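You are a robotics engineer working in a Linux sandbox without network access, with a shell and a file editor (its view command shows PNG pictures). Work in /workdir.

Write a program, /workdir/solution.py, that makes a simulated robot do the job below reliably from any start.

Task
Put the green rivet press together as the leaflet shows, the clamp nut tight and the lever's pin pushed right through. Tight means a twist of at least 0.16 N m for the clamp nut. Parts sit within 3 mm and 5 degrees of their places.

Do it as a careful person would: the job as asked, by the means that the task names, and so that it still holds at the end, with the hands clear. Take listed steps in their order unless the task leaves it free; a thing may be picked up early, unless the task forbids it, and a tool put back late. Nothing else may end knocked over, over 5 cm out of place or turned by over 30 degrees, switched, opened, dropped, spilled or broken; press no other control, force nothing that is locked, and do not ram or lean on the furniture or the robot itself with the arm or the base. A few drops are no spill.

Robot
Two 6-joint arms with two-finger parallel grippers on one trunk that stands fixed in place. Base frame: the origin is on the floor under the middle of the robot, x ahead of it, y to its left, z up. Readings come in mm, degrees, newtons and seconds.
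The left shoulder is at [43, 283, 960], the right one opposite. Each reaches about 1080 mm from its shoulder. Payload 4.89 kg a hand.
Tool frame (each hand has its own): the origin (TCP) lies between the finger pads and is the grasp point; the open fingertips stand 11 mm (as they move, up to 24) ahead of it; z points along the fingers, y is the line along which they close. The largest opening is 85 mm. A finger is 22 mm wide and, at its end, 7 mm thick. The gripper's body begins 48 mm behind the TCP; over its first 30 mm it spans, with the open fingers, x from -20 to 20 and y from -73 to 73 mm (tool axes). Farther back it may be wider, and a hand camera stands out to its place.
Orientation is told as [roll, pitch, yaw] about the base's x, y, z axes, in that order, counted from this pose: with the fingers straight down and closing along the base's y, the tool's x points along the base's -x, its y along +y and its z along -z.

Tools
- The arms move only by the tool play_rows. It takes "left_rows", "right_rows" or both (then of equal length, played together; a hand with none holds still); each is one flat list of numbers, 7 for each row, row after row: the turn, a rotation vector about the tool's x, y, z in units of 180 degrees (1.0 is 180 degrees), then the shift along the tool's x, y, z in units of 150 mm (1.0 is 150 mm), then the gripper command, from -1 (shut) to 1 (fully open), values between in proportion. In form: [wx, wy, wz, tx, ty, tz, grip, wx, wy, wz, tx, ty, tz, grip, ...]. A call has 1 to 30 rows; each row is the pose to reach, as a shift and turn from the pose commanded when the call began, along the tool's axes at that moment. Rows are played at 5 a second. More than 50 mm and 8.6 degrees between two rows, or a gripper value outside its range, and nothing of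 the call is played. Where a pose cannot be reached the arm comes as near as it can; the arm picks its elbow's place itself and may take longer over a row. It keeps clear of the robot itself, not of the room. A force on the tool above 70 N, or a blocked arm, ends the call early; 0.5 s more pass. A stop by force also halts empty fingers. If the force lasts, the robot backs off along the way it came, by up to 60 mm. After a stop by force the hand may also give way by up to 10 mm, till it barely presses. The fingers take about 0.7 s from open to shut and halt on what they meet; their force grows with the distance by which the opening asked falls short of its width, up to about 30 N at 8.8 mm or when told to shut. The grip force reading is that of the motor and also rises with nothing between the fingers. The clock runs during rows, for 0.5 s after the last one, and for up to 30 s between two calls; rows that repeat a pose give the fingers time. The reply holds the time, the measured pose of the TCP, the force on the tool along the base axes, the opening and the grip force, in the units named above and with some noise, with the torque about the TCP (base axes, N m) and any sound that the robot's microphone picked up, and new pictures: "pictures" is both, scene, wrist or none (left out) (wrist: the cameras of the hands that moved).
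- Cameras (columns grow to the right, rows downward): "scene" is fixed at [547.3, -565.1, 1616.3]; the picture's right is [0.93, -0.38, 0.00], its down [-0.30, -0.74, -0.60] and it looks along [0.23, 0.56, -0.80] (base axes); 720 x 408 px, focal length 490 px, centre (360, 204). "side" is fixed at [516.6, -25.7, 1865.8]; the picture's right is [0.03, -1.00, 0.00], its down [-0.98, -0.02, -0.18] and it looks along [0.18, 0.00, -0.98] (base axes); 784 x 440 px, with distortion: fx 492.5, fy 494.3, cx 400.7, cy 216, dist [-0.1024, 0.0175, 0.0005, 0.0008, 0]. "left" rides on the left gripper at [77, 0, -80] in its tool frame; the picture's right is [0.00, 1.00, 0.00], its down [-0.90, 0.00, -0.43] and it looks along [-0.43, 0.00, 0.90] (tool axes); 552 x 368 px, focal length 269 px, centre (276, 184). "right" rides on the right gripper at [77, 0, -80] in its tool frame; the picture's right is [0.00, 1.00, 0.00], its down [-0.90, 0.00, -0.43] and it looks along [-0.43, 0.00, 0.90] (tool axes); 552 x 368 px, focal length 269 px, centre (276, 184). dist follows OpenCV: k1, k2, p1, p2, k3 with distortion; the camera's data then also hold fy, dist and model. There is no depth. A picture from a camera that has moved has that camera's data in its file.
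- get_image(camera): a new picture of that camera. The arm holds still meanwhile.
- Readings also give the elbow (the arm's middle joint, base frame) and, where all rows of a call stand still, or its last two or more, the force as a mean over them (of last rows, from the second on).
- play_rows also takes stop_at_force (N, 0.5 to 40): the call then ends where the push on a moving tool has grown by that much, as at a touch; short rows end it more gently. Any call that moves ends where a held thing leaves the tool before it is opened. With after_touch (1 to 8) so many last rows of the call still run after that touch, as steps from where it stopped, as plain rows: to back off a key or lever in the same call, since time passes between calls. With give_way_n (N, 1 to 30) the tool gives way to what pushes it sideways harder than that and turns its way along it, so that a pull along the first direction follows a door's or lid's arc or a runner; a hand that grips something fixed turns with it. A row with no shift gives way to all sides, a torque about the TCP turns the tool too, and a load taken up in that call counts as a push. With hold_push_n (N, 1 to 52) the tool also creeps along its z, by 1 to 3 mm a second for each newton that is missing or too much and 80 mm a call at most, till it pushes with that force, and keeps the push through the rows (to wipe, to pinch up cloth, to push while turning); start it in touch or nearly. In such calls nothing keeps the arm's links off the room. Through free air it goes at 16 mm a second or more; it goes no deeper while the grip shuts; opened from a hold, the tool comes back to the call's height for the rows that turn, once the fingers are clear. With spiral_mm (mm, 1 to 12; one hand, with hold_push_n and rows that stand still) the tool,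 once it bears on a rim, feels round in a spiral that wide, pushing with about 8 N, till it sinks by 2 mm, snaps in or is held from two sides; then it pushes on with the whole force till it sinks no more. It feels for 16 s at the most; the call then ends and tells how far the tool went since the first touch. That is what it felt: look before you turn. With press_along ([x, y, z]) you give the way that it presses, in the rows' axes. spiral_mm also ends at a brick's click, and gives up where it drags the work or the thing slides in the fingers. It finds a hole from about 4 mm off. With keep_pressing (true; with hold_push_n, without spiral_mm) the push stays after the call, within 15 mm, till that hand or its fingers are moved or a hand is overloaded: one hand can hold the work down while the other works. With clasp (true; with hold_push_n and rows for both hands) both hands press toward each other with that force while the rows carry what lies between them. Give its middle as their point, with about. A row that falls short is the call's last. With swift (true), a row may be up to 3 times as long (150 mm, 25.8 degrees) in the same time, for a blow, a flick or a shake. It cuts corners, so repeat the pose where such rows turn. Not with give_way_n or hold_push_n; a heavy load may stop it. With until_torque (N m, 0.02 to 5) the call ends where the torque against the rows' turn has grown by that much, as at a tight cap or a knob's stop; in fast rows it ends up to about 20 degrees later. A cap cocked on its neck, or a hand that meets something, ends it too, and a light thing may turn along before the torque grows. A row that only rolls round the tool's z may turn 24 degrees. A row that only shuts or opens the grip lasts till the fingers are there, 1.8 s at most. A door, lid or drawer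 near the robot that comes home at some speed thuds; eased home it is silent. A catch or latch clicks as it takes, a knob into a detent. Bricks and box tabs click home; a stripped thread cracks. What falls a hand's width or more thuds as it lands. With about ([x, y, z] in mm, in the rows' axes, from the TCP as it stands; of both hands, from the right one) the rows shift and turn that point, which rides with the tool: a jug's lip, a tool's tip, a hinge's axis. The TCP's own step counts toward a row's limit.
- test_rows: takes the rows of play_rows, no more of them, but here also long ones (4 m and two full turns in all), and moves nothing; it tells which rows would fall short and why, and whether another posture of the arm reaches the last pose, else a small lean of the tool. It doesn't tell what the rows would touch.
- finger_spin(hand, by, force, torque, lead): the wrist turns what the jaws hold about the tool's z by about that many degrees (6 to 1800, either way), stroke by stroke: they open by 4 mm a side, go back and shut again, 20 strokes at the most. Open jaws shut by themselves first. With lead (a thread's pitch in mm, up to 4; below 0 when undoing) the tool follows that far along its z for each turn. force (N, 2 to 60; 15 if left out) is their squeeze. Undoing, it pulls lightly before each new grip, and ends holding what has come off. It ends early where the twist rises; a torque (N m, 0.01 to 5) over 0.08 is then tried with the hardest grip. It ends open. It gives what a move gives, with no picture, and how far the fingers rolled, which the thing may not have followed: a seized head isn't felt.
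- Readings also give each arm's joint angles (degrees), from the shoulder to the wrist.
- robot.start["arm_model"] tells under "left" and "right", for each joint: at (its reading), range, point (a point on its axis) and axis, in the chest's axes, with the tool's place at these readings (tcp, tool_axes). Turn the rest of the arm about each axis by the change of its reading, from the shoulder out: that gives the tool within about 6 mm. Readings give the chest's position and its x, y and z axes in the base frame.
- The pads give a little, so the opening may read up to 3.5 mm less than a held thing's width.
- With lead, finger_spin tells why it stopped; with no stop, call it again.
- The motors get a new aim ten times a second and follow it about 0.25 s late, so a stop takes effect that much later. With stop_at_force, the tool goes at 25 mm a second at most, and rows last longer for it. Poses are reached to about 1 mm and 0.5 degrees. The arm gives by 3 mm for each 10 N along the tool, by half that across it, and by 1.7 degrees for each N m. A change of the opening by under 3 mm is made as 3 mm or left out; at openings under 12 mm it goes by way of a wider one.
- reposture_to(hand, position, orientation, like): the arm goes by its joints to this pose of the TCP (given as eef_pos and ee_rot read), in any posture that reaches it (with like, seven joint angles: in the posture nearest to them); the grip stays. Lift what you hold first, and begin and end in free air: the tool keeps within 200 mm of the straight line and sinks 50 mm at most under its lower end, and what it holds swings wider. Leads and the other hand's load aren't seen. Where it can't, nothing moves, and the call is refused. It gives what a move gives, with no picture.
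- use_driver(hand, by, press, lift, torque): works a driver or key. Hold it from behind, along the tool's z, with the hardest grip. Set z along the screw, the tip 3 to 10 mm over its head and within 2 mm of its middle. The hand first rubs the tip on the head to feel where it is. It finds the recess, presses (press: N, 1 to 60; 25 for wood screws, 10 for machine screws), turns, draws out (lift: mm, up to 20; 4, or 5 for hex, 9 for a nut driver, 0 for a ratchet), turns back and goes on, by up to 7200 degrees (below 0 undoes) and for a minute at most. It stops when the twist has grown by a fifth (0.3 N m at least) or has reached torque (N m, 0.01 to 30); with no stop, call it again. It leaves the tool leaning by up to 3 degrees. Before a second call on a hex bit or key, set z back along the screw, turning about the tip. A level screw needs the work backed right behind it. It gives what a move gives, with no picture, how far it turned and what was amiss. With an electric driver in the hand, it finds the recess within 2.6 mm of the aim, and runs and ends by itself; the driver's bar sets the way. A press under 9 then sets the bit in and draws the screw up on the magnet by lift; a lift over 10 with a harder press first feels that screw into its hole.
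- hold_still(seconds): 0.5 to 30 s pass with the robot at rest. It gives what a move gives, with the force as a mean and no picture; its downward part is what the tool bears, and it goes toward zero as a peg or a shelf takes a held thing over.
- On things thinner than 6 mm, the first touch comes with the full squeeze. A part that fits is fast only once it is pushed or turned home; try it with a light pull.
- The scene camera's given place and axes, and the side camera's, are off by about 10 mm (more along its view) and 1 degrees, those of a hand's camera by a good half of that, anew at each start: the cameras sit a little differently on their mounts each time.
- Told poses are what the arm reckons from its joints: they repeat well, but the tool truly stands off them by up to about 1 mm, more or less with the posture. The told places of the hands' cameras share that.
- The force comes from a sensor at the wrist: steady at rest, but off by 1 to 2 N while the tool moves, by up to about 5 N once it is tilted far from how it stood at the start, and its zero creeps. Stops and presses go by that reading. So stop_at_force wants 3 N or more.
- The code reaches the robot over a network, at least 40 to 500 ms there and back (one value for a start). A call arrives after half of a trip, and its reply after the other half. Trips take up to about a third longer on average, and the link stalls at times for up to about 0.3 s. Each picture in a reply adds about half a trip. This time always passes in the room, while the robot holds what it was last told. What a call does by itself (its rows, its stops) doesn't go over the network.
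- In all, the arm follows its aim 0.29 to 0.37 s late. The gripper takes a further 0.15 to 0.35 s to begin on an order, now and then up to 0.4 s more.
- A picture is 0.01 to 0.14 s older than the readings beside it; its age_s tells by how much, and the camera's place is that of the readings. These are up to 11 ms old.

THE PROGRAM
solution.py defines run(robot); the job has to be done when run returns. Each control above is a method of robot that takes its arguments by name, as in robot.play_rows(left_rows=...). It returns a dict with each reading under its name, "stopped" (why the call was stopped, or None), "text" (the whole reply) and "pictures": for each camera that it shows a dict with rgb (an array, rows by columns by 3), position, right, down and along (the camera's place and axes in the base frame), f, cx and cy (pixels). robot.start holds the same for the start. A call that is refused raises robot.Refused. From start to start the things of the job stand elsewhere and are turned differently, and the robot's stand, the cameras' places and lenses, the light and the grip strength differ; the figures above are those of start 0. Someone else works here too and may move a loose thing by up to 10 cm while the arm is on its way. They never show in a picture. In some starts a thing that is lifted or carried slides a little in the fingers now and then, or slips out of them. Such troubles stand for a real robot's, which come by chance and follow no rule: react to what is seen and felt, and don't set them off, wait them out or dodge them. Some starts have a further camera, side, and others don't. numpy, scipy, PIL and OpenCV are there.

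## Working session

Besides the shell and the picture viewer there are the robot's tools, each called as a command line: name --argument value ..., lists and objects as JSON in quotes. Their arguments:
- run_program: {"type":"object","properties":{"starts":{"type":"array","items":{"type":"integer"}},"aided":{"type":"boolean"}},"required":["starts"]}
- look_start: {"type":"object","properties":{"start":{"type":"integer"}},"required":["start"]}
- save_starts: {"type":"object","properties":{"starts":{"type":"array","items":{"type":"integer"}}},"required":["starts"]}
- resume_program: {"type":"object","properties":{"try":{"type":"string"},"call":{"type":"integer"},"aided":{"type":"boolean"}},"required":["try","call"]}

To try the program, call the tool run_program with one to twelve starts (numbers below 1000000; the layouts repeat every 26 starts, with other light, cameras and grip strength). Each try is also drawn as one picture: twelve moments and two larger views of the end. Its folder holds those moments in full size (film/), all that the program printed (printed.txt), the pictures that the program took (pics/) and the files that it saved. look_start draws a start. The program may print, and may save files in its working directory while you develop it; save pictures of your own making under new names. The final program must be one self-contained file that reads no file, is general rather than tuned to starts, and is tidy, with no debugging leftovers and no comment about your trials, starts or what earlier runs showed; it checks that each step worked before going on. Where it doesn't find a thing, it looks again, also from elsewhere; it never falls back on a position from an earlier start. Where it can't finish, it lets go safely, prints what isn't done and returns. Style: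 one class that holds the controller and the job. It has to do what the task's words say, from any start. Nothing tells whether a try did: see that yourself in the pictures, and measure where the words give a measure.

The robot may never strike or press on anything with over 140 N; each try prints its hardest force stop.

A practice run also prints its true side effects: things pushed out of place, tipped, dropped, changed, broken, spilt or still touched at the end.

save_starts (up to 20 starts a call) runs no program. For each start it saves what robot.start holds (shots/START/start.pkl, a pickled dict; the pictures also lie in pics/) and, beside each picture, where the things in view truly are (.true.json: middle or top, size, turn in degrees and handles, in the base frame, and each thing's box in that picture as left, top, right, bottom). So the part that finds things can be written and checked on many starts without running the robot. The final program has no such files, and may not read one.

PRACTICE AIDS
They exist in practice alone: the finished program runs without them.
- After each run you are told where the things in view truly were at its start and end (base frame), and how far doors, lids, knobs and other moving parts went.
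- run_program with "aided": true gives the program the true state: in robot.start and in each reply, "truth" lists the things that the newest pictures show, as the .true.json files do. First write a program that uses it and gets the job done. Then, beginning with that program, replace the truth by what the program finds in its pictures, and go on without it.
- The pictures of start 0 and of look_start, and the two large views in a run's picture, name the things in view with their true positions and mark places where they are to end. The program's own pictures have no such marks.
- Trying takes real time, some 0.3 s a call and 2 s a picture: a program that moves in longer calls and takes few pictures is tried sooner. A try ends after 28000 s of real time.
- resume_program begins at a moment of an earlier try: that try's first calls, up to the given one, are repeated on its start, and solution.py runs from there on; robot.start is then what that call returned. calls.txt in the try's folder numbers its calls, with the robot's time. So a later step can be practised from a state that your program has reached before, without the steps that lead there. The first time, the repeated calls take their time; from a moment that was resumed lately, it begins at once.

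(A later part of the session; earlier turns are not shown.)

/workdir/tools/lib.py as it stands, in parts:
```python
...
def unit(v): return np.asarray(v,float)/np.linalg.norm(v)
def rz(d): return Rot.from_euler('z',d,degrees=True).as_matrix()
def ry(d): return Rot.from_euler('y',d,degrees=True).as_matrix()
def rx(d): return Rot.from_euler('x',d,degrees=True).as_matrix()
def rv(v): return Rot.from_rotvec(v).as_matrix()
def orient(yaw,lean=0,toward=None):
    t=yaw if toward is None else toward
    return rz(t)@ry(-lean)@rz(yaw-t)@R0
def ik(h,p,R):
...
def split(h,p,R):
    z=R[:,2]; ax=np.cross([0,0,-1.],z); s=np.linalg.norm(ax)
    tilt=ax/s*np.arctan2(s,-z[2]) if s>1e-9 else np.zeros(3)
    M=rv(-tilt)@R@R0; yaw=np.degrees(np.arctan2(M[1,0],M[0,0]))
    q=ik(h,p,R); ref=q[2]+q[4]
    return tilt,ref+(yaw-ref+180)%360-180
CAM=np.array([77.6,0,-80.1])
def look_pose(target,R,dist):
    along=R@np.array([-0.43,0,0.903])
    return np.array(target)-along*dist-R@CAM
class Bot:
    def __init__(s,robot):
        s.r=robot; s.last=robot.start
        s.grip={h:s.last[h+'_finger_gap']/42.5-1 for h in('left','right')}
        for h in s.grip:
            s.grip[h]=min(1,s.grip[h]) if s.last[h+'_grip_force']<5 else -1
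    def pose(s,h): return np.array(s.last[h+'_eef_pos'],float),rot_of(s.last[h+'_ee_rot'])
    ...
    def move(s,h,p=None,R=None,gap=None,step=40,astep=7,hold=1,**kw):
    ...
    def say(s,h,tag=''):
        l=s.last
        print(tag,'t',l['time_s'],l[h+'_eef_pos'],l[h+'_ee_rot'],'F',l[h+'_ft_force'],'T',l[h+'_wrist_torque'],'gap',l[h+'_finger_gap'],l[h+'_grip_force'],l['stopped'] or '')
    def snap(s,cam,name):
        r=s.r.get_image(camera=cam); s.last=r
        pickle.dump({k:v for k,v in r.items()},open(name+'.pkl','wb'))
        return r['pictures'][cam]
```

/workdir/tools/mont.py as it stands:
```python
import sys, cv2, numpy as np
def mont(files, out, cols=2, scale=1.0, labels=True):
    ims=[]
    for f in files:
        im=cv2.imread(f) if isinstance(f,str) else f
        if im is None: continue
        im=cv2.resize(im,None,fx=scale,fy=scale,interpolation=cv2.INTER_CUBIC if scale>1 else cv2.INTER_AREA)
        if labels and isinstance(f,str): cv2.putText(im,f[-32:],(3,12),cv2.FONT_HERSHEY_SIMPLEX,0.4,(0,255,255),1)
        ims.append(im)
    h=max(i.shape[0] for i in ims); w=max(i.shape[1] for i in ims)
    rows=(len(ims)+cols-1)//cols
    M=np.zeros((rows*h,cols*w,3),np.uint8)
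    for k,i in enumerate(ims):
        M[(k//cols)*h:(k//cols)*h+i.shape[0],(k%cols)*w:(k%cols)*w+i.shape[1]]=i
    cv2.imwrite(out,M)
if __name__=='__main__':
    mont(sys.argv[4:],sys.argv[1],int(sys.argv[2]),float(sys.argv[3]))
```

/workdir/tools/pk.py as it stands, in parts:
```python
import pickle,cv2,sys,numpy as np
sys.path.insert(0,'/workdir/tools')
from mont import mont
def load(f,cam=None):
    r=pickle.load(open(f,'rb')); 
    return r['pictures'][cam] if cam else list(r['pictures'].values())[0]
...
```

```bash
cd /workdir; sed -i 's/ref=q\[2\]+q\[4\]/ref=q[2]-q[4]/; s/r=s.r.get_image(camera=cam); s.last=r/r=s.r.get_image(camera=cam); r={**s.last,**r}/' tools/lib.py solution.py; python3 -c "
import pickle
r=pickle.load(open('runs/006_start0/r_gap0.pkl','rb')); print(r.keys(), r['text'])"
```

```text
dict_keys(['stopped', 'text', 'taken', 'truth', 'pictures']) taken
```

run_program --starts '[0]' --aided true

```text
start 0: the program ran to its end; ended at 260 s after 173 calls; force stops 0; side effects: none; picture: runs/008_start0/film.png
truly, at the start (base frame, mm): brass rivet die middle [880.0, -170.0, 793.0], turned -90.0 degrees; die guard middle [939.0, 460.0, 749.0], turned 9.0 degrees; column collar middle [800.0, 231.0, 770.0], turned -59.0 degrees; press head middle [663.0, 202.0, 786.0], turned 111.0 degrees; return spring middle [640.0, -183.0, 755.0], turned 106.0 degrees; press ram middle [892.0, 88.0, 787.0], turned -140.0 degrees; press lever middle [705.0, -210.0, 758.0], turned -90.0 degrees; pivot pin middle [894.0, -302.0, 748.0], turned -79.0 degrees; clamp nut middle [1026.0, 346.0, 748.0], turned 59.0 degrees
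truly, at the end (base frame, mm): brass rivet die middle [880.0, -170.0, 793.0], turned -90.0 degrees; die guard middle [939.0, 460.0, 749.0], turned 9.0 degrees; column collar middle [800.0, 231.0, 770.0], turned -59.0 degrees; press head middle [663.0, 202.0, 786.0], turned 111.0 degrees; return spring middle [640.0, -183.0, 755.0], turned 106.0 degrees; press ram middle [892.0, 88.0, 787.0], turned -140.0 degrees; press lever middle [705.0, -210.0, 758.0], turned -90.0 degrees; pivot pin middle [894.0, -302.0, 748.0], turned -79.0 degrees; clamp nut middle [1026.0, 346.0, 748.0], turned 59.0 degrees; leaflet middle [1064.0, -89.0, 873.0], turned -92.0 degrees
pin OFF t 211.7 [899.0, -298.7, 801.7] [2.1, -25.3, -0.8] F [0.6, 4.3, 20.0] T [1.03, 0.17, 0.08] gap 86.3 2.5
```

```bash
cd /workdir; cat > tools/geo.py <<'E'
import sys,glob,pickle; sys.path.insert(0,'/workdir/tools')
from lib import *
from mont import mont
from scipy.ndimage import map_coordinates
from scipy.spatial import cKDTree
A=np.radians(25.5)
MOUNT=np.array([[0,-np.cos(A),-np.sin(A)],[1,0,0],[0,-np.sin(A),np.cos(A)]])
def view(f):
    r=pickle.load(open(f,'rb')); h=list(r['pictures'])[0]; p=r['pictures'][h]
    M=np.array([p['right'],p['down'],p['along']]).T; M=Rot.from_matrix(M).as_matrix()
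    Rt=M@MOUNT.T
    return dict(name=f,h=h,rgb=p['rgb'],img=cv2.GaussianBlur(p['rgb'].astype(np.float32),(0,0),0.6),P=np.array(p['position']),M=M,f=p['f'],gap=r.get(h+'_finger_gap',85),tR=Rt,tp=np.array(p['position'])-Rt@CAM,raw=r)
def cam(v,cal,off=0): return v['P']+v['M']@cal[:3]+off, v['M']@rv(np.radians(cal[3:6]))
def proj(X,C,M,f):
    Y=(X-C)@M; return Y[:,:2]/Y[:,2:]*f+[275.5,183.5]
def basis(ax):
    u=unit(np.cross(ax,[0,1,0] if abs(ax[1])<.9 else [1,0,0])); return u,np.cross(ax,u)
# prims: ('cyl',a,b,r,[flags]) ('ring',c,axis,r) ('box',lo,hi) ('line',a,b) ('cone',a,b,ra,rb)
def edges(prims,eye,n=24):
    P=[];T=[];I=[]
    def line(a,b,i):
        a=np.array(a,float);b=np.array(b,float);u=np.linspace(.1,.9,n//2)[:,None]
        P.append(a+(b-a)*u);T.append(np.tile(unit(b-a),(len(u),1)));I.append(np.full(len(u),i))
    def ring(c,ax,r,i):
        u,w=basis(ax);t=np.linspace(0,2*np.pi,n*2,endpoint=False)[:,None]
        P.append(np.array(c)+r*(np.cos(t)*u+np.sin(t)*w));T.append(-np.sin(t)*u+np.cos(t)*w);I.append(np.full(len(t),i))
    for k,p in enumerate(prims):
        if p[0]=='line': line(p[1],p[2],k*100)
        if p[0]=='ring': ring(p[1],np.array(p[2],float),p[3],k*100)
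        if p[0]=='cyl':
            a=np.array(p[1],float);b=np.array(p[2],float);r=p[3];ax=unit(b-a);fl=p[4] if len(p)>4 else 'abs'
            if 'a' in fl: ring(a,ax,r,k*100)
            if 'b' in fl: ring(b,ax,r,k*100+1)
            e=eye-a;e=e-ax*(e@ax);d=max(np.linalg.norm(e),r+.01);e=unit(e);w=np.cross(ax,e)
            if 's' in fl:
              for s in(1,-1):
                o=r*(r/d*e+s*np.sqrt(1-(r/d)**2)*w);line(a+o,b+o,k*100+3+s)
        if p[0]=='box':
            lo,hi=np.array(p[1],float),np.array(p[2],float);j=0;fl=p[3] if len(p)>3 else ''
            for ax in range(3):
                for s in(0,1):
                    for t in(0,1):
                        a=lo.copy();a[(ax+1)%3]=(lo,hi)[s][(ax+1)%3];a[(ax+2)%3]=(lo,hi)[t][(ax+2)%3];b=a.copy();b[ax]=hi[ax];j+=1
                        if 'n' in fl and ax<2 and a[2]==lo[2]: continue
                        if 'h' in fl: continue
                        line(a,b,k*100+j)
    return np.vstack(P),np.vstack(T),np.concatenate(I)
def hidden(prims,X,eye,grow=-.25):
    D=eye-X; out=np.zeros(len(X),bool)
    with np.errstate(all='ignore'):
      for p in prims:
        if p[0]=='box':
            t0=(np.array(p[1])-grow-X)/D;t1=(np.array(p[2])+grow-X)/D
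            lo=np.minimum(t0,t1).max(1);hi=np.maximum(t0,t1).min(1)
        elif p[0]=='cyl':
            a=np.array(p[1],float);b=np.array(p[2],float);L=np.linalg.norm(b-a);ax=(b-a)/L
            z=(X-a)@ax;dz=D@ax;q=X-a-z[:,None]*ax;dq=D-dz[:,None]*ax
            aa=(dq*dq).sum(1);bb=(q*dq).sum(1);cc=(q*q).sum(1)-(p[3]+grow)**2;s=np.sqrt(bb*bb-aa*cc)
            t0=(-grow-z)/dz;t1=(L+grow-z)/dz
            lo=np.maximum((-bb-s)/aa,np.minimum(t0,t1));hi=np.minimum((-bb+s)/aa,np.maximum(t0,t1))
        else: continue
        out|=(hi>np.maximum(lo,0))&(lo<1)
    return out
def fingers(gap):
    g=gap/2; tip=11+13*np.sqrt(max(0,1-(gap/85)**2))
    o=[]
    for s in(1,-1):
        o.append(('box',(-13,min(s*(g-2),s*(g+14)),tip-42),(13,max(s*(g-2),s*(g+14)),tip+2)))
        o.append(('box',(-17,min(s*(g-2),s*(g+34)),-70),(17,max(s*(g-2),s*(g+34)),tip-30)))
    o.append(('box',(-22,-60,-90),(22,60,-44)))
    return o
def search(img,uv,nrm,reach):
    s=np.arange(-reach-1.5,reach+1.51,.25);tg=nrm[:,::-1]*[1,-1]
    prof=0
    for k in(-1,0,1):
        q=uv[:,None]+nrm[:,None]*s[None,:,None]+tg[:,None]*k*.8
        prof=prof+cv2.remap(img,q[...,0].astype(np.float32),q[...,1].astype(np.float32),cv2.INTER_CUBIC,borderMode=cv2.BORDER_REPLICATE)/3
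    g=np.linalg.norm(prof[:,4:]-prof[:,:-4],axis=2);s=s[2:-2]
    pk=(g[:,1:-1]>=g[:,:-2])&(g[:,1:-1]>g[:,2:])
    w=g[:,1:-1]*pk*np.exp(-.5*(s[1:-1]/(reach*.8))**2);j=w.argmax(1)+1;i=np.arange(len(g))
    a,b,c=g[i,j-1],g[i,j],g[i,j+1]
    return s[j]+.25*.5*(a-c)/np.minimum(a-2*b+c,-1e-6), b*(w.max(1)>0)
def fit(views,model,pose,x,free,prior={},reaches=(8,5,3,2,1.5,1.5),n=24,occl=True,extra=None,minw=6,verbose=True):
    """x: dict of params incl. cal_l0..5, cal_r0..5, off{i}_{k}"""
    x=dict(x)
    def geom(x,i,v):
        cal=np.array([x.get(f"cal_{v['h'][0]}{k}",0) for k in range(6)])
        C,M=cam(v,cal,np.array([x.get(f'off{i}_{k}',0) for k in range(3)]))
        p,R=pose(x,v); return R.T@(C-p),R.T@M,p,R,C
    for reach in reaches:
        obs=[]
        for i,v in enumerate(views):
            e,M,p,R,C=geom(x,i,v);pr=model(x,v);P,T,I=edges(pr,e,n)
            ok=~hidden(pr,P,e)&(((P-e)@M)[:,2]>20)
            if occl: ok&=~hidden(fingers(v['gap']),(P@R.T+p-v['tp'])@v['tR'],(C-v['tp'])@v['tR'])
            uv=proj(P,e,M,v['f']);t=proj(P+.1*T,e,M,v['f'])-uv;t/=np.linalg.norm(t,axis=1)[:,None]+1e-12;nr=t[:,::-1]*[1,-1]
            ok&=(uv>4).all(1)&(uv<[548,364]).all(1)
            idx=np.where(ok)[0]
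            if len(idx)==0: obs.append(None);continue
            dd=uv[idx][:,None]-uv[idx][None];dn=abs((dd*nr[idx][:,None]).sum(2));dt=abs((dd*t[idx][:,None]).sum(2))
            near=((dn<2.5)&(dt<6)&(I[idx][:,None]!=I[idx][None])&(abs(t[idx]@t[idx].T)>.9)).any(1);idx=idx[~near]
            if len(idx)==0: obs.append(None);continue
            d,g=search(v['img'],uv[idx],nr[idx],reach);k=g>minw
            obs.append((idx[k],uv[idx][k]+nr[idx][k]*d[k,None],nr[idx][k],np.minimum(g[k]/25,1),I[idx][k]))
        def res(x,only=None):
            r=[]
            for i,v in enumerate(views):
                if obs[i] is None: r.append(np.zeros(0));continue
                if only is not None and i!=only: r.append(base[i]);continue
                e,M,*_=geom(x,i,v);P=edges(model(x,v),e,n)[0][obs[i][0]]
                r.append(((proj(P,e,M,v['f'])-obs[i][1])*obs[i][2]).sum(1))
            return r
        base=res(x);r0=np.concatenate(base)
        J=np.array([(np.concatenate(res({**x,k:x.get(k,0)+1e-3},int(k[3:].split('_')[0]) if k.startswith('off') else None))-r0)/1e-3 for k in free]).T
        W0=np.concatenate([o[3] for o in obs if o is not None]);dx=np.zeros(len(free))
        Pw=np.array([1/prior[k][1]**2 if k in prior else 1e-4 for k in free]);x0=np.array([x.get(k,0)-prior[k][0] if k in prior else 0 for k in free])
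        for _ in range(8):
            r=r0+J@dx;w=W0/(1+(r/max(.4,reach/4))**2)/.7**2
            H=J.T@(J*w[:,None])+np.diag(Pw);dx=-np.linalg.solve(H,J.T@(w*r0)+Pw*x0)
        for k,d in zip(free,dx): x[k]=x.get(k,0)+d
    r=r0+J@dx;sd=np.sqrt(np.diag(np.linalg.inv(H)))
    if verbose:
        print('n',len(r),'median |r|',np.median(abs(r)).round(3))
        print(' '.join(f'{k}={x[k]:.2f}({s:.2f})' for k,s in zip(free,sd) if not k.startswith('off')))
        o=[[round(float(x.get(f'off{i}_{k}',0)),2) for k in range(3)] for i in range(len(views))]
        if any(k.startswith('off') for k in free): print('offs',o)
    def draw(i,sc=3,crop=True):
        v=views[i];e,M,*_=geom(x,i,v);pr=model(x,v);P,T,I=edges(pr,e,n);P=P[~hidden(pr,P,e)]
        uv=proj(P,e,M,v['f']);im=cv2.resize(v['rgb'][...,::-1],None,fx=sc,fy=sc,interpolation=cv2.INTER_CUBIC)
        im=(255*(im/255.)**.75).astype(np.uint8)
        for q in (uv+.5)*sc-.5: cv2.circle(im,tuple(np.round(np.clip(q,-1e4,1e4)*8).astype(int)),8,(255,0,255),-1,cv2.LINE_AA,3)
        if crop:
            lo=np.maximum((uv.min(0)-8)*sc,0).astype(int);hi=((uv.max(0)+8)*sc).astype(int);im=im[lo[1]:hi[1],lo[0]:hi[0]]
        return np.ascontiguousarray(im[::-1,::-1])
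    return x,draw
def offs(views,s=.4):
    k=[f'off{i}_{j}' for i in range(len(views)) for j in range(3)]; return k,{a:(0,s) for a in k}
def flat(x,v): return np.array([x['x'],x['y'],x['z']]),rz(x['yaw'])
E
cat > tmp/fb.py <<'E'
import sys; sys.path.insert(0,'/workdir/tools')
from geo import *
vs=[view(f) for f in sorted(glob.glob('/workdir/runs/008_start0/?_base*.pkl'))]
print(len(vs))
def model(x,v):
    return [('box',(-x['xa'],-x['w']/2,-x['h']),(x['xb'],x['w']/2,0),'n'),
     ('ring',(x['dh'],0,0),(0,0,1),x['rh']),
     ('cyl',(0,0,0),(0,0,x['hc']),x['rc'],'s'),
     ('cyl',(0,0,x['hc']),(0,0,x['hs']),x['rs'],''),
     ('cyl',(-x['dr'],0,0),(-x['dr'],0,x['hr']),x['rr'],'s'),
     ('box',(-x['xa']-x['tl'],-x['tw']/2,-x['h']),(x['xb']+x['tl'],x['tw']/2,-x['h']+x['th']),'n')]
x=dict(x=782,y=92,z=758,yaw=-90,xa=48,xb=142,w=100,h=18,dh=100,rh=6,hc=88,rc=14,hs=110,rs=4,dr=30,hr=76,rr=4,tl=20,tw=24,th=3)
cal=[f'cal_{h}{k}' for h in 'lr' for k in range(6)]
pr={k:(0,6 if k[-1]<'3' else .6) for k in cal}
def m0(x,v): return [model(x,v)[0]]
x,d=fit(vs,m0,flat,x,['x','y','z','yaw','xb','w']+cal,pr,reaches=(14,12,10,8,6,4,3,2,1.5))
ok,op=offs(vs)
x,d=fit(vs,model,flat,x,['x','y','z','yaw','xa','xb','w','dh','rh','rc','dr','rr','tl','tw','th']+cal+ok,{**pr,**op},reaches=(5,4,3,2,1.5))
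pickle.dump(x,open('/workdir/tmp/base.pkl','wb'))
mont([d(i,2) for i in (2,3,4,12)],'/workdir/tmp/m.png',2)
E
time python3 tmp/fb.py
```

```text
16
n 1070 median |r| 0.176
x=789.18(0.10) y=102.92(0.21) z=759.60(0.13) yaw=-89.45(0.09) xb=142.58(0.35) w=99.88(0.21) cal_l0=6.70(0.45) cal_l1=4.92(0.47) cal_l2=3.32(0.45) cal_l3=0.14(0.10) cal_l4=0.62(0.10) cal_l5=-0.09(0.08) cal_r0=-2.23(0.43) cal_r1=0.38(0.43) cal_r2=5.19(0.43) cal_r3=-0.03(0.09) cal_r4=0.46(0.09) cal_r5=-0.41(0.08)
n 3067 median |r| 0.128
x=789.65(0.16) y=100.94(0.34) z=759.63(0.41) yaw=-89.80(0.09) xa=50.15(0.26) xb=140.81(0.71) w=100.13(0.51) dh=100.65(0.51) rh=6.25(0.04) rc=12.44(0.07) dr=30.19(0.16) rr=3.89(0.04) tl=21.75(0.13) tw=24.33(0.17) th=2.12(0.18) cal_l0=7.55(0.30) cal_l1=4.96(0.40) cal_l2=2.90(1.24) cal_l3=0.14(0.07) cal_l4=0.40(0.06) cal_l5=0.16(0.08) cal_r0=-0.77(0.34) cal_r1=0.20(0.35) cal_r2=4.52(1.23) cal_r3=-0.07(0.05) cal_r4=0.11(0.07) cal_r5=-0.13(0.08)
offs [[0.06, -0.03, -0.24], [0.2, 0.02, -0.0], [0.18, 0.11, 0.01], [0.22, 0.16, -0.02], [0.06, 0.05, 0.21], [-0.04, -0.03, -0.13], [0.24, -0.19, 0.32], [0.44, 0.04, -0.02], [-0.33, 0.04, -0.09], [-0.14, -0.05, 0.1], [0.03, -0.31, -0.16], [-0.11, 0.09, -0.05], [-0.15, -0.06, 0.08], [-0.22, 0.1, -0.17], [-0.28, 0.03, 0.02], [-0.18, 0.03, 0.14]]
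real	0m2.892s
user	0m3.426s
sys	0m0.121s
```

View /workdir/tmp/m.png

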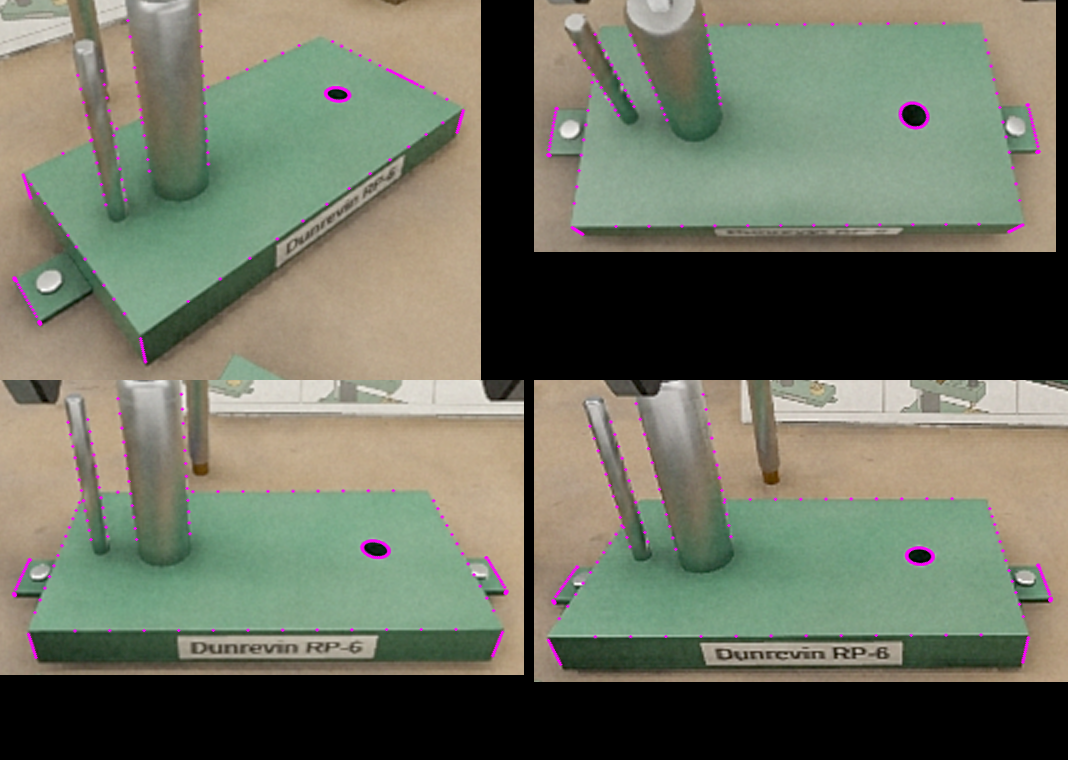

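```bash
cd /workdir; cat > tmp/fb2.py <<'E'
import sys; sys.path.insert(0,'/workdir/tools')
from geo import *
D='/workdir/runs/008_start0/'
vs=[view(f) for f in sorted(glob.glob(D+'?_base*.pkl'))]
def model(x,v):
    return [('box',(-50,-50,-20),(140,50,0),'n'),
     ('ring',(100,0,0),(0,0,1),x['rh']),
     ('cyl',(0,0,0),(0,0,x['hc']),12.5,'s'),
     ('cyl',(-30,0,0),(-30,0,x['hr']),4,'s')]
x=pickle.load(open('/workdir/tmp/base.pkl','rb'))
cal=[f'cal_{h}{k}' for h in 'lr' for k in range(6)]
pr={k:(0,6 if k[-1]<'3' else .6) for k in cal}
ok,op=offs(vs,.3)
x,d=fit(vs,model,flat,x,['x','y','z','yaw','rh']+cal+ok,{**pr,**op},reaches=(3,2,1.5,1.5),n=48)
C={k:x[k] for k in cal}; pickle.dump(C,open('/workdir/tmp/cal0.pkl','wb'))
def model2(x,v):
    return model(x,v)+[('ring',(0,0,x['hc2']),(0,0,1),x['rc2']),('ring',(0,0,x['hs']),(0,0,1),x['rs']),('ring',(-30,0,x['hr2']),(0,0,1),x['rr2']),('cyl',(0,0,x['hc2']+2),(0,0,x['hs']-2),x['rs2'],'s')]
x.update(hc2=89,rc2=11,hs=110,rs=3.5,hr2=78,rr2=3,rs2=4,hc=85)
x,d=fit(vs,model2,flat,x,['hc2','rc2','hs','rs','hr2','rr2','rs2'],reaches=(4,3,2,1.5,1.5))
ims=[d(i,4) for i in (2,4,12)]
ims=[i[:420,:500] for i in ims]
vs=[view(f) for f in sorted(glob.glob(D+'l_head*.pkl'))]
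def head(x,v):
    o=[('box',(-x['xa'],-x['w']/2,0),(x['xb'],x['w']/2,x['h']),'n'),('ring',(0,0,x['h']),(0,0,1),x['rc']),('ring',(-30,0,x['h']),(0,0,1),x['rr']),
       ('ring',(100,0,x['h']),(0,0,1),x['rb']),('ring',(100,0,x['h']+x['hs']),(0,0,1),x['ri']),('ring',(100,0,x['h']+x['hs']),(0,0,1),x['ro'])]
    for s in(1,-1):
        o.append(('box',(x['f0'],min(s*x['fi'],s*x['fo']),x['h']),(x['f1'],max(s*x['fi'],s*x['fo']),x['ht']),'n'))
        o.append(('ring',(x['px'],s*x['fo'],x['pz']),(0,1,0),x['rp']))
    return o
x=dict(C,x=677,y=165,z=740,yaw=111,xa=42,xb=120,w=42,h=32,rc=13,rr=4.5,rb=7.5,hs=2,ri=12,ro=14.5,f0=48,f1=72,fi=5.5,fo=13,ht=92,px=60,pz=82,rp=4.5)
x,d=fit(vs,lambda x,v:head(x,v)[:2],flat,x,['x','y','yaw','h'],reaches=(8,6,4,3))
ok,op=offs(vs,.3)
x,d=fit(vs,head,flat,x,['x','y','yaw','xa','xb','w','h','rc','rr','rb','hs','ri','ro','f0','f1','fi','fo','ht','px','pz','rp']+ok,op,reaches=(6,5,4,3,2,1.5,1.5))
ims+=[d(i,2) for i in (1,3,4)]
mont(ims,'/workdir/tmp/m.png',3)
E
time python3 tmp/fb2.py
```

```text
n 4839 median |r| 0.136
x=789.77(0.12) y=100.55(0.08) z=759.72(0.30) yaw=-89.91(0.08) rh=6.22(0.02) cal_l0=7.60(0.24) cal_l1=5.11(0.30) cal_l2=4.00(0.28) cal_l3=0.18(0.05) cal_l4=0.37(0.05) cal_l5=0.25(0.07) cal_r0=-0.69(0.27) cal_r1=0.31(0.26) cal_r2=5.60(0.28) cal_r3=-0.04(0.04) cal_r4=0.10(0.06) cal_r5=-0.05(0.06)
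offs [[0.25, -0.18, -0.27], [0.22, -0.05, -0.02], [0.11, 0.09, 0.09], [0.25, 0.05, -0.04], [0.08, -0.01, 0.18], [-0.05, -0.08, -0.07], [0.25, -0.19, 0.23], [0.49, -0.05, 0.03], [-0.31, 0.11, -0.02], [-0.17, -0.01, -0.0], [-0.05, -0.26, -0.18], [-0.17, 0.1, 0.0], [-0.14, -0.03, 0.03], [-0.24, 0.15, -0.12], [-0.31, 0.14, 0.1], [-0.22, 0.22, 0.08]]
n 4318 median |r| 0.183
hc2=88.92(0.04) rc2=10.55(0.02) hs=108.86(0.04) rs=3.00(0.03) hr2=78.82(0.04) rr2=3.13(0.02) rs2=3.88(0.04)
n 892 median |r| 0.307
x=676.25(0.03) y=165.90(0.03) yaw=111.38(0.03) h=30.02(0.05)
n 2727 median |r| 0.17
x=676.26(0.11) y=165.88(0.11) yaw=111.31(0.02) xa=41.86(0.06) xb=119.85(0.07) w=41.64(0.07) h=30.28(0.13) rc=12.89(0.03) rr=4.60(0.03) rb=7.44(0.03) hs=0.28(100.00) ri=12.79(100.00) ro=13.19(100.00) f0=52.01(0.05) f1=73.76(0.05) fi=5.89(0.03) fo=12.64(0.03) ht=92.70(0.12) px=62.87(0.06) pz=82.00(0.15) rp=4.50(0.04)
offs [[0.07, -0.06, -0.37], [-0.3, 0.12, -0.07], [-0.12, -0.12, -0.48], [-0.15, 0.25, 0.46], [0.14, 0.11, -0.14], [0.14, -0.13, 0.47], [0.1, -0.06, 0.13], [0.13, -0.1, 0.0]]
real	0m5.044s
user	0m6.320s
sys	0m0.304s
```

View /workdir/tmp/m.png

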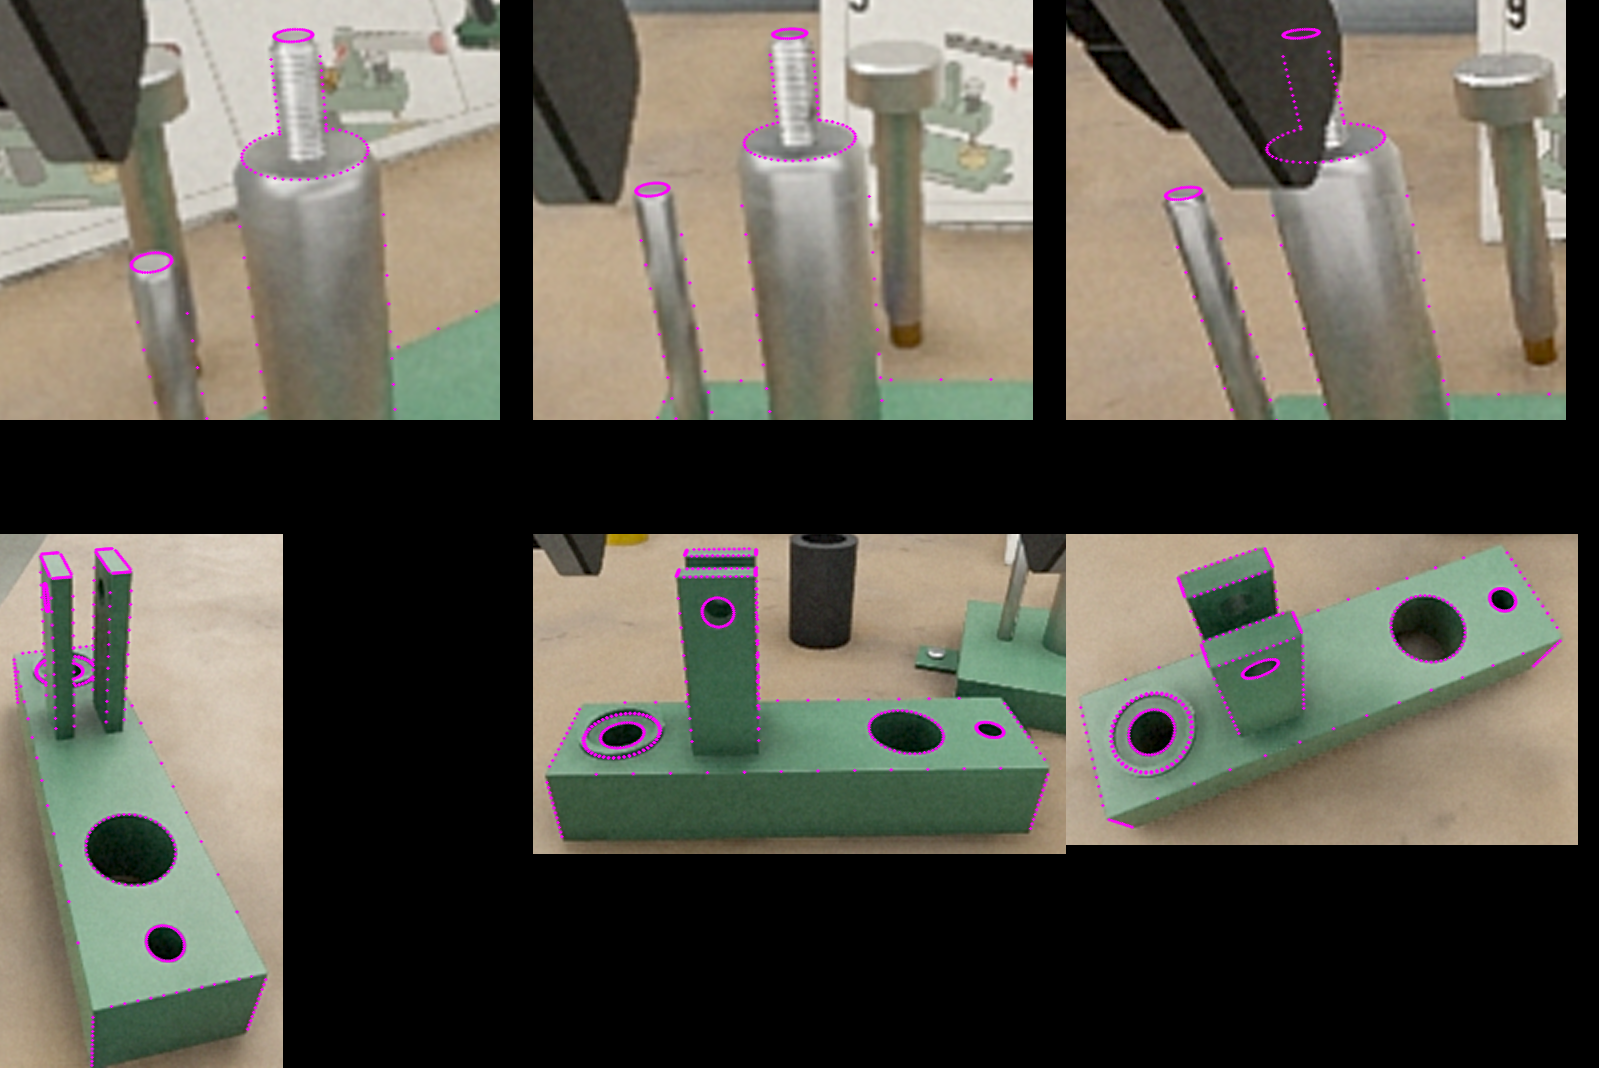

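```bash
cd /workdir; cat > tmp/fb3.py <<'E'
import sys; sys.path.insert(0,'/workdir/tools')
from geo import *
C=pickle.load(open('/workdir/tmp/cal0.pkl','rb'))
def V(*pats): return [view(f) for p in pats for f in sorted(glob.glob('/workdir/runs/'+p+'.pkl'))]
Z=(0,0,1); ims=[]
def go(name,vs,model,x,free,show,sc=4,pose=flat,reaches=(5,4,3,2,1.5,1.5)):
    print(name,len(vs)); x=dict(C,**x); ok,op=offs(vs,.25)
    x,d=fit(vs,model,pose,x,free[:2],reaches=(6,4),verbose=False)
    x,d=fit(vs,model,pose,x,free+ok,op,reaches=reaches)
    ims.extend(d(i,sc)[:450,:450] for i in show); return x
go('collar',V('005_start0/m5','005_start0/m0','006_start0/l_collar[12]','008_start0/l_base[34]'),lambda x,v:[('cyl',(0,0,0),(0,0,x['h']),x['r'],'bs'),('ring',(0,0,x['h']),Z,x['ri'])],dict(x=800,y=231,z=740,yaw=0,h=60,r=19,ri=13),['x','y','h','r','ri'],[0],3)
go('guard',V('005_start0/m7','005_start0/m5'),lambda x,v:[('cyl',(0,0,0),(0,0,x['h']),x['r'],'abs'),('ring',(0,0,x['h']),Z,x['ri'])],dict(x=939,y=460,z=740,yaw=0,h=18,r=22,ri=19),['x','y','h','r','ri'],[0],4)
go('guard2',V('005_start0/m7'),lambda x,v:[('ring',(0,0,18),Z,22),('ring',(0,0,18),Z,19),('ring',(0,0,x['hf']),Z,x['rf'])],dict(x=939,y=460,z=740,yaw=0,hf=4,rf=12),['x','y','hf','rf'],[0],4)
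go('nut',V('006_start0/l_nut*'),lambda x,v:[('cyl',(0,0,0),(0,0,x['h']),x['r'],'abs'),('ring',(0,0,x['h']),Z,x['ri'])],dict(x=1026,y=346,z=740,yaw=0,h=16,r=21,ri=4.5),['x','y','h','r','ri'],[0,2],4)
go('ram',V('006_start0/l_ram*','005_start0/m[06]','008_start0/l_base[34]'),lambda x,v:[('cyl',(0,0,x['h0']),(0,0,x['h']),x['r'],'abs'),('cyl',(0,0,14),(0,0,x['h0']),x['rs'],'s'),('cyl',(0,0,0),(0,0,x['ht']),x['rt'],'as')],dict(x=892,y=88,z=740,yaw=0,h=94,h0=84,r=14,rs=7,ht=9,rt=5),['x','y','h','h0','r','rs','rt'],[0,2],3)
go('spring',V('008_start0/r_spring*'),lambda x,v:[('cyl',(0,0,0),(0,0,x['h']),x['r'],'bs'),('ring',(0,0,x['h']),Z,x['ri'])],dict(x=640,y=-183,z=740,yaw=0,h=30,r=11,ri=8),['x','y','h','r','ri'],[0,2],4)
go('die',V('008_start0/r_die*'),lambda x,v:[('cyl',(0,0,x['h0']),(0,0,x['h']),x['r'],'abs'),('box',(-x['w'],-x['l0'],0),(x['w'],x['l1'],x['h0']),'n')],dict(x=880,y=-170,z=740,yaw=0,h=68,h0=48,r=11,w=22,l0=80,l1=22),['x','y','h','r','h0','w','l0','l1'],[0,2],3)
def pin(x,v):
    o=[('cyl',(0,0,0),(x['ls'],0,0),x['r'],'s'),('cyl',(-x['lh'],0,0),(0,0,0),x['a'],'')]
    c=[np.array([0,np.cos(t),np.sin(t)])*x['a']/np.cos(np.pi/6) for t in np.radians(np.arange(7)*60)]
    for k in range(6):
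        e=np.array([-x['lh'],0,0]); o+=[('line',c[k],c[k]+e),('line',c[k],c[k+1]),('line',c[k]+e,c[k+1]+e)]
    return o+[('ring',(x['lt'],0,0),(1,0,0),x['rt'])]
go('pin',V('008_start0/r_pin[012]','005_start0/r[12]'),pin,dict(x=894,y=-302,z=748,yaw=11,ls=26,lh=28,r=4,a=8,lt=30,rt=2.5),['x','y','yaw','z','lh','r','a','lt','rt'],[0,2],4)
def lever(x,v): return [('box',(-x['x0'],-x['w'],-x['h']),(x['x1'],x['w'],x['h'])),('cyl',(x['x1'],0,0),(x['x2'],0,0),x['r'],'as'),('ring',(0,x['w'],x['hz']),(0,1,0),x['rh']),('ring',(0,-x['w'],x['hz']),(0,1,0),x['rh']),('ring',(x['x3'],0,0),(1,0,0),x['r3'])]
x=go('lever',V('008_start0/r_lever*'),lever,dict(x=705,y=-108,z=763,yaw=-90,pitch=3,roll=0,x0=10,w=5,h=10,x1=125,x2=210,r=12,rh=4.5,hz=0,x3=215,r3=9),['x','y','z','yaw','pitch','roll','x0','w','h','x1','r','rh','hz','x3','r3'],[],4,pose=lambda x,v:(np.array([x['x'],x['y'],x['z']]),rz(x['yaw'])@ry(x['pitch'])@rx(x['roll'])))
mont(ims,'/workdir/tmp/m.png',4)
E
time python3 tmp/fb3.py | grep -v offs
```

```text
collar 6
n 649 median |r| 0.121
x=799.51(0.13) y=231.29(0.12) h=60.45(0.17) r=18.88(0.04) ri=12.80(0.03)
guard 2
n 111 median |r| 0.088
x=939.16(0.33) y=460.51(0.25) h=17.53(0.50) r=22.23(0.13) ri=18.40(0.10)
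guard2 1
n 144 median |r| 0.28
x=938.89(0.28) y=460.54(0.26) hf=5.00(0.27) rf=11.61(0.07)
nut 4
n 456 median |r| 0.175
x=1025.70(0.23) y=346.02(0.13) h=16.34(0.12) r=20.45(0.06) ri=4.13(0.04)
ram 7
n 669 median |r| 0.161
x=891.53(0.19) y=88.92(0.11) h=92.93(0.16) h0=82.03(0.19) r=14.02(0.05) rs=6.73(0.05) rt=5.22(0.16)
spring 3
n 305 median |r| 0.226
x=640.44(0.24) y=-182.62(0.16) h=29.51(0.33) r=10.71(0.05) ri=8.09(0.04)
die 4
n 434 median |r| 0.169
x=880.12(0.21) y=-169.87(0.16) h=68.86(0.25) r=10.93(0.04) h0=50.21(0.29) w=21.86(0.08) l0=75.61(0.54) l1=24.87(0.10)
pin 5
n 848 median |r| 0.205
x=891.05(0.16) y=-302.37(0.18) yaw=10.66(0.07) z=748.19(0.33) lh=26.14(0.10) r=3.85(0.05) a=7.82(0.04) lt=33.68(0.12) rt=0.00(0.05)
lever 6
n 842 median |r| 0.271
x=705.32(0.14) y=-106.80(0.22) z=764.01(0.21) yaw=-89.98(0.03) pitch=3.27(0.05) roll=0.34(0.28) x0=9.66(0.12) w=4.88(0.04) h=8.85(0.08) x1=125.54(0.22) r=11.56(0.05) rh=4.33(0.06) hz=0.16(0.13) x3=213.40(0.38) r3=11.22(0.12)
real	0m3.049s
user	0m2.975s
sys	0m0.292s
```

View /workdir/tmp/m.png

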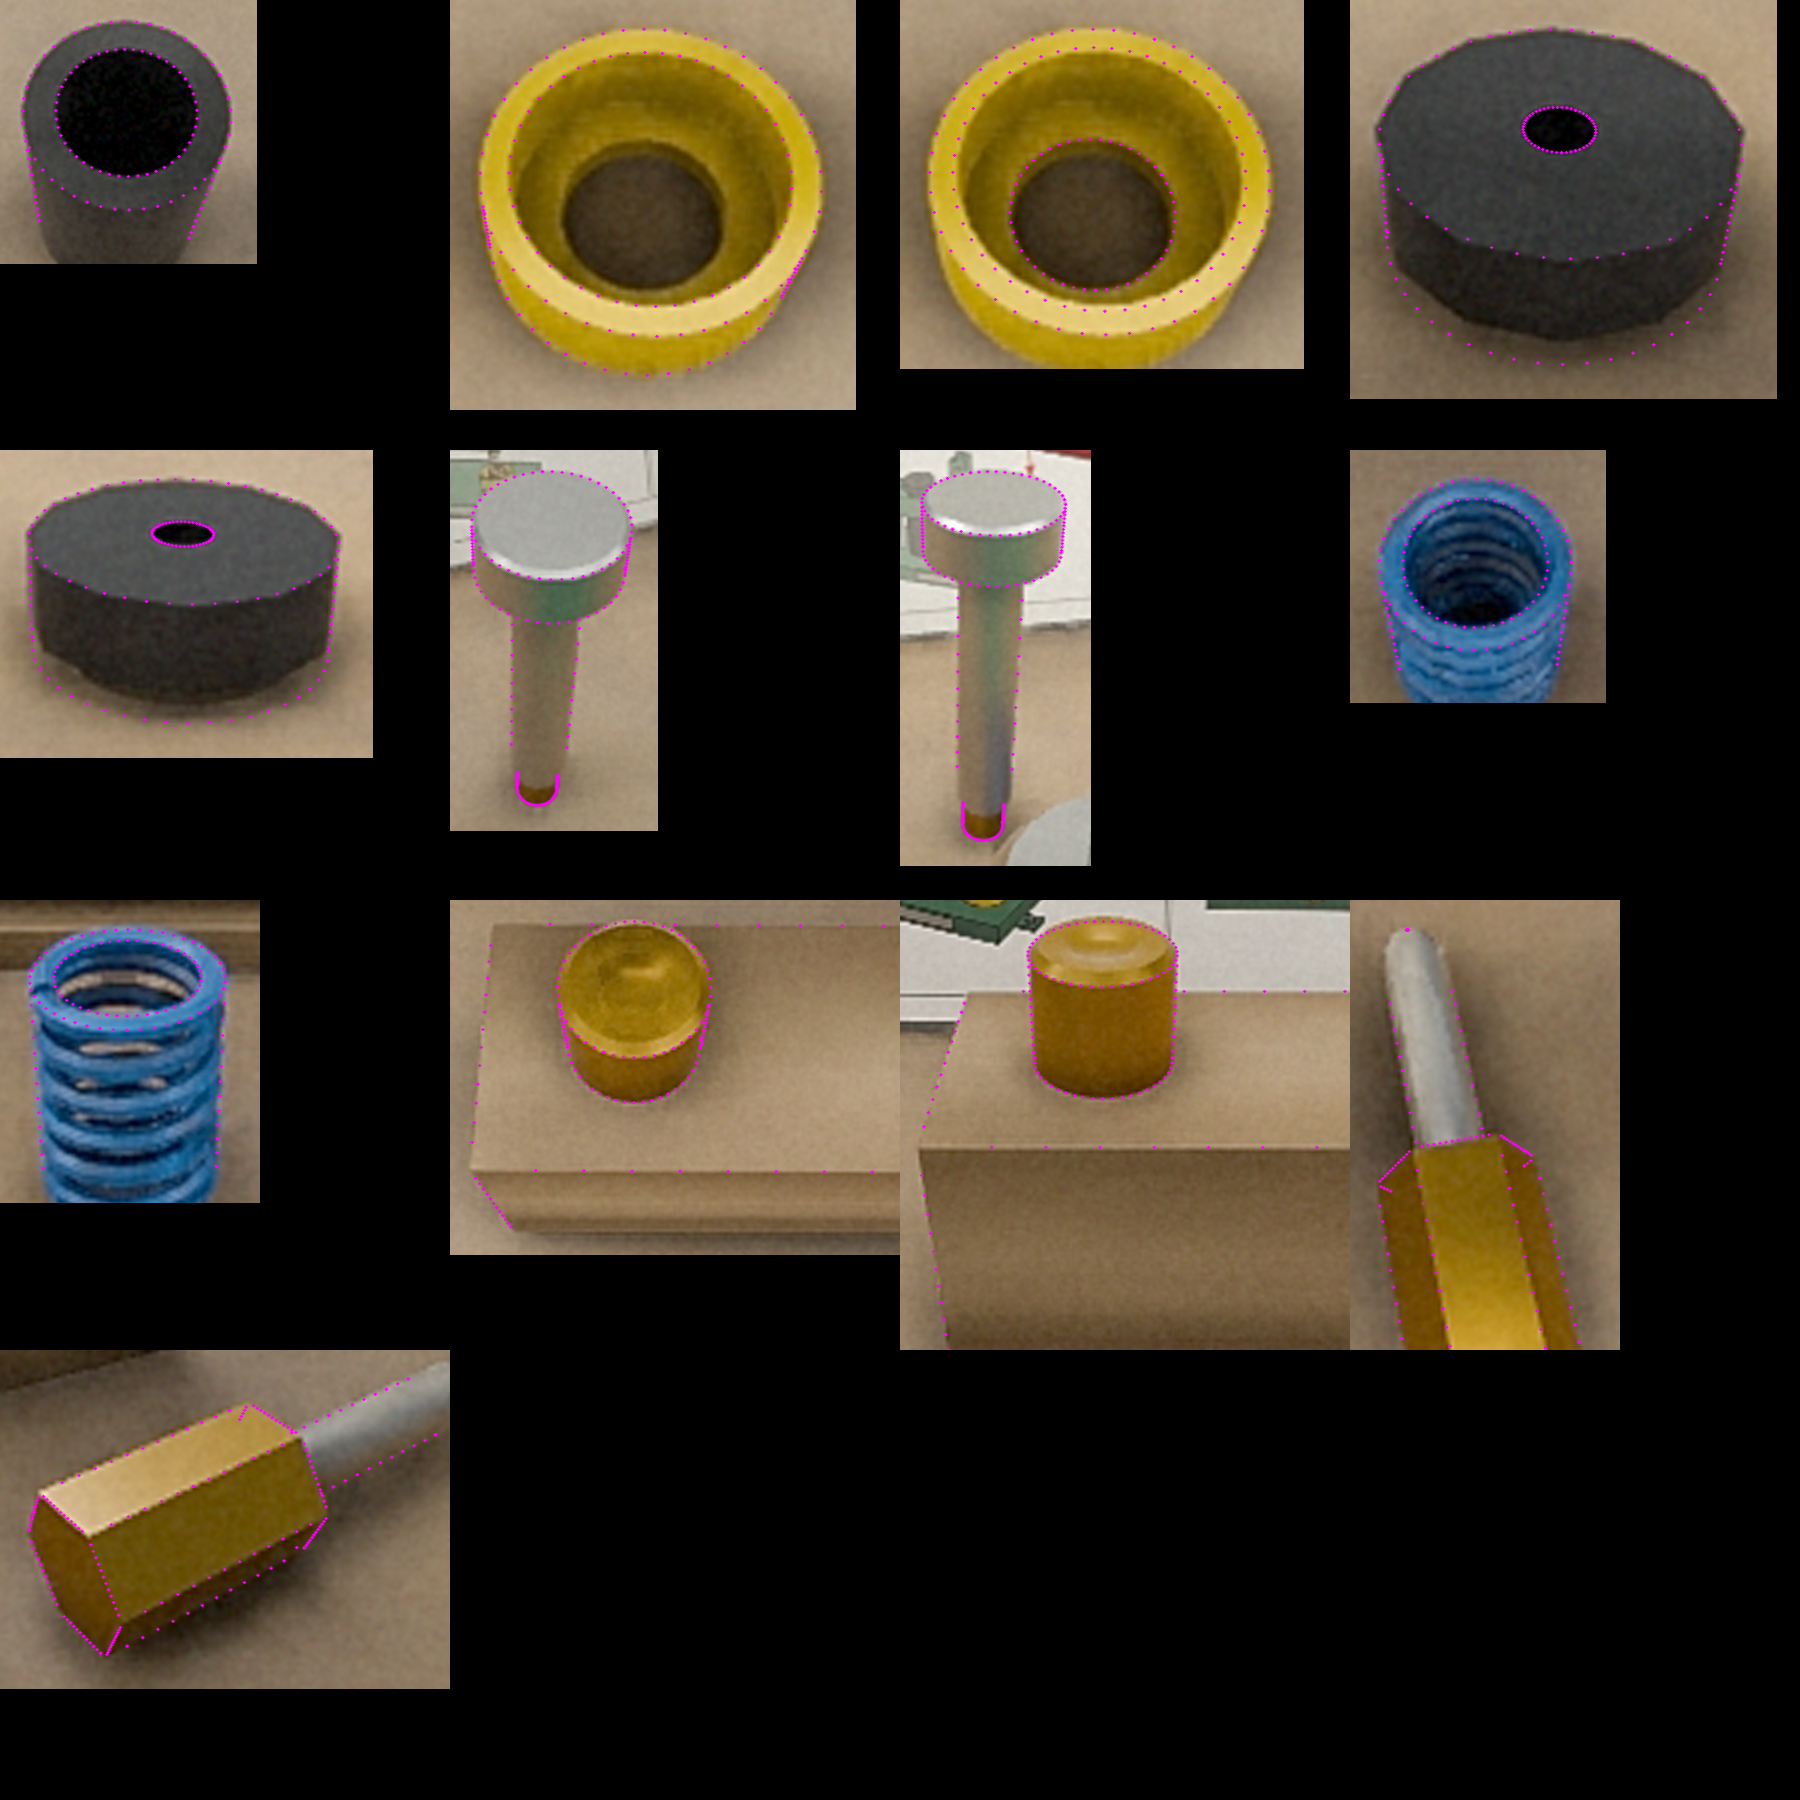

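```bash
cd /workdir; cat tools/lib.py > solution.py; cat >> solution.py <<'E'
def run(robot):
    b=Bot(robot)
    b.move('right',[650,-150,1000],orient(90))
    R=orient(-90,55); p=look_pose((650,-150,1050),R,230)
    print(ik('left',p,R))
    b.move('left',p,R,hold=2); b.say('left')
    for g in (85,50,30,10):
        b.move('right',gap=g,hold=4); b.snap('left',f'g{g}')
    b.move('right',[650,-150,1000],orient(0),gap=42,hold=4); b.snap('left','side')
    p=look_pose((650,-150,1130),R,330)
    b.move('left',p,R,hold=2); b.say('left'); b.snap('left','side2')
    b.move('right',[650,-150,1000],orient(90),gap=42,hold=4); b.snap('left','front2')
E
```

```text
(no output)
```

run_program --starts '[0]' --aided true

```text
start 0: the program ran to its end; ended at 30 s after 16 calls; force stops 0; side effects: none; picture: runs/009_start0/film.png
truly, at the start (base frame, mm): brass rivet die middle [880.0, -170.0, 793.0], turned -90.0 degrees; die guard middle [939.0, 460.0, 749.0], turned 9.0 degrees; column collar middle [800.0, 231.0, 770.0], turned -59.0 degrees; press head middle [663.0, 202.0, 786.0], turned 111.0 degrees; return spring middle [640.0, -183.0, 755.0], turned 106.0 degrees; press ram middle [892.0, 88.0, 787.0], turned -140.0 degrees; press lever middle [705.0, -210.0, 758.0], turned -90.0 degrees; pivot pin middle [894.0, -302.0, 748.0], turned -79.0 degrees; clamp nut middle [1026.0, 346.0, 748.0], turned 59.0 degrees
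truly, at the end (base frame, mm): brass rivet die middle [880.0, -170.0, 793.0], turned -90.0 degrees; die guard middle [939.0, 460.0, 749.0], turned 9.0 degrees; column collar middle [800.0, 231.0, 770.0], turned -59.0 degrees; press head middle [663.0, 202.0, 786.0], turned 111.0 degrees; return spring middle [640.0, -183.0, 755.0], turned 106.0 degrees; press ram middle [892.0, 88.0, 787.0], turned -140.0 degrees; press lever middle [705.0, -210.0, 758.0], turned -90.0 degrees; pivot pin middle [894.0, -302.0, 748.0], turned -79.0 degrees; clamp nut middle [1026.0, 346.0, 748.0], turned 59.0 degrees; leaflet middle [1064.0, -89.0, 873.0], turned -92.0 degrees
(np.float64(591.321037454533), np.float64(87.7208117845268), np.float64(-11.316435420171304), np.float64(36.56068258301761), np.float64(70.7663677453859))
 t 9.0 [649.7, -33.4, 1105.2] [0.0, -55.0, -89.9] F [-4.0, -1.5, -3.7] T [-0.3, -0.3, 0.47] gap 85.1 0.0 
 t 25.2 [649.8, 65.1, 1202.8] [0.0, -55.0, -89.9] F [-4.2, -2.2, -4.1] T [-0.29, -0.32, 0.49] gap 85.1 0.1
```

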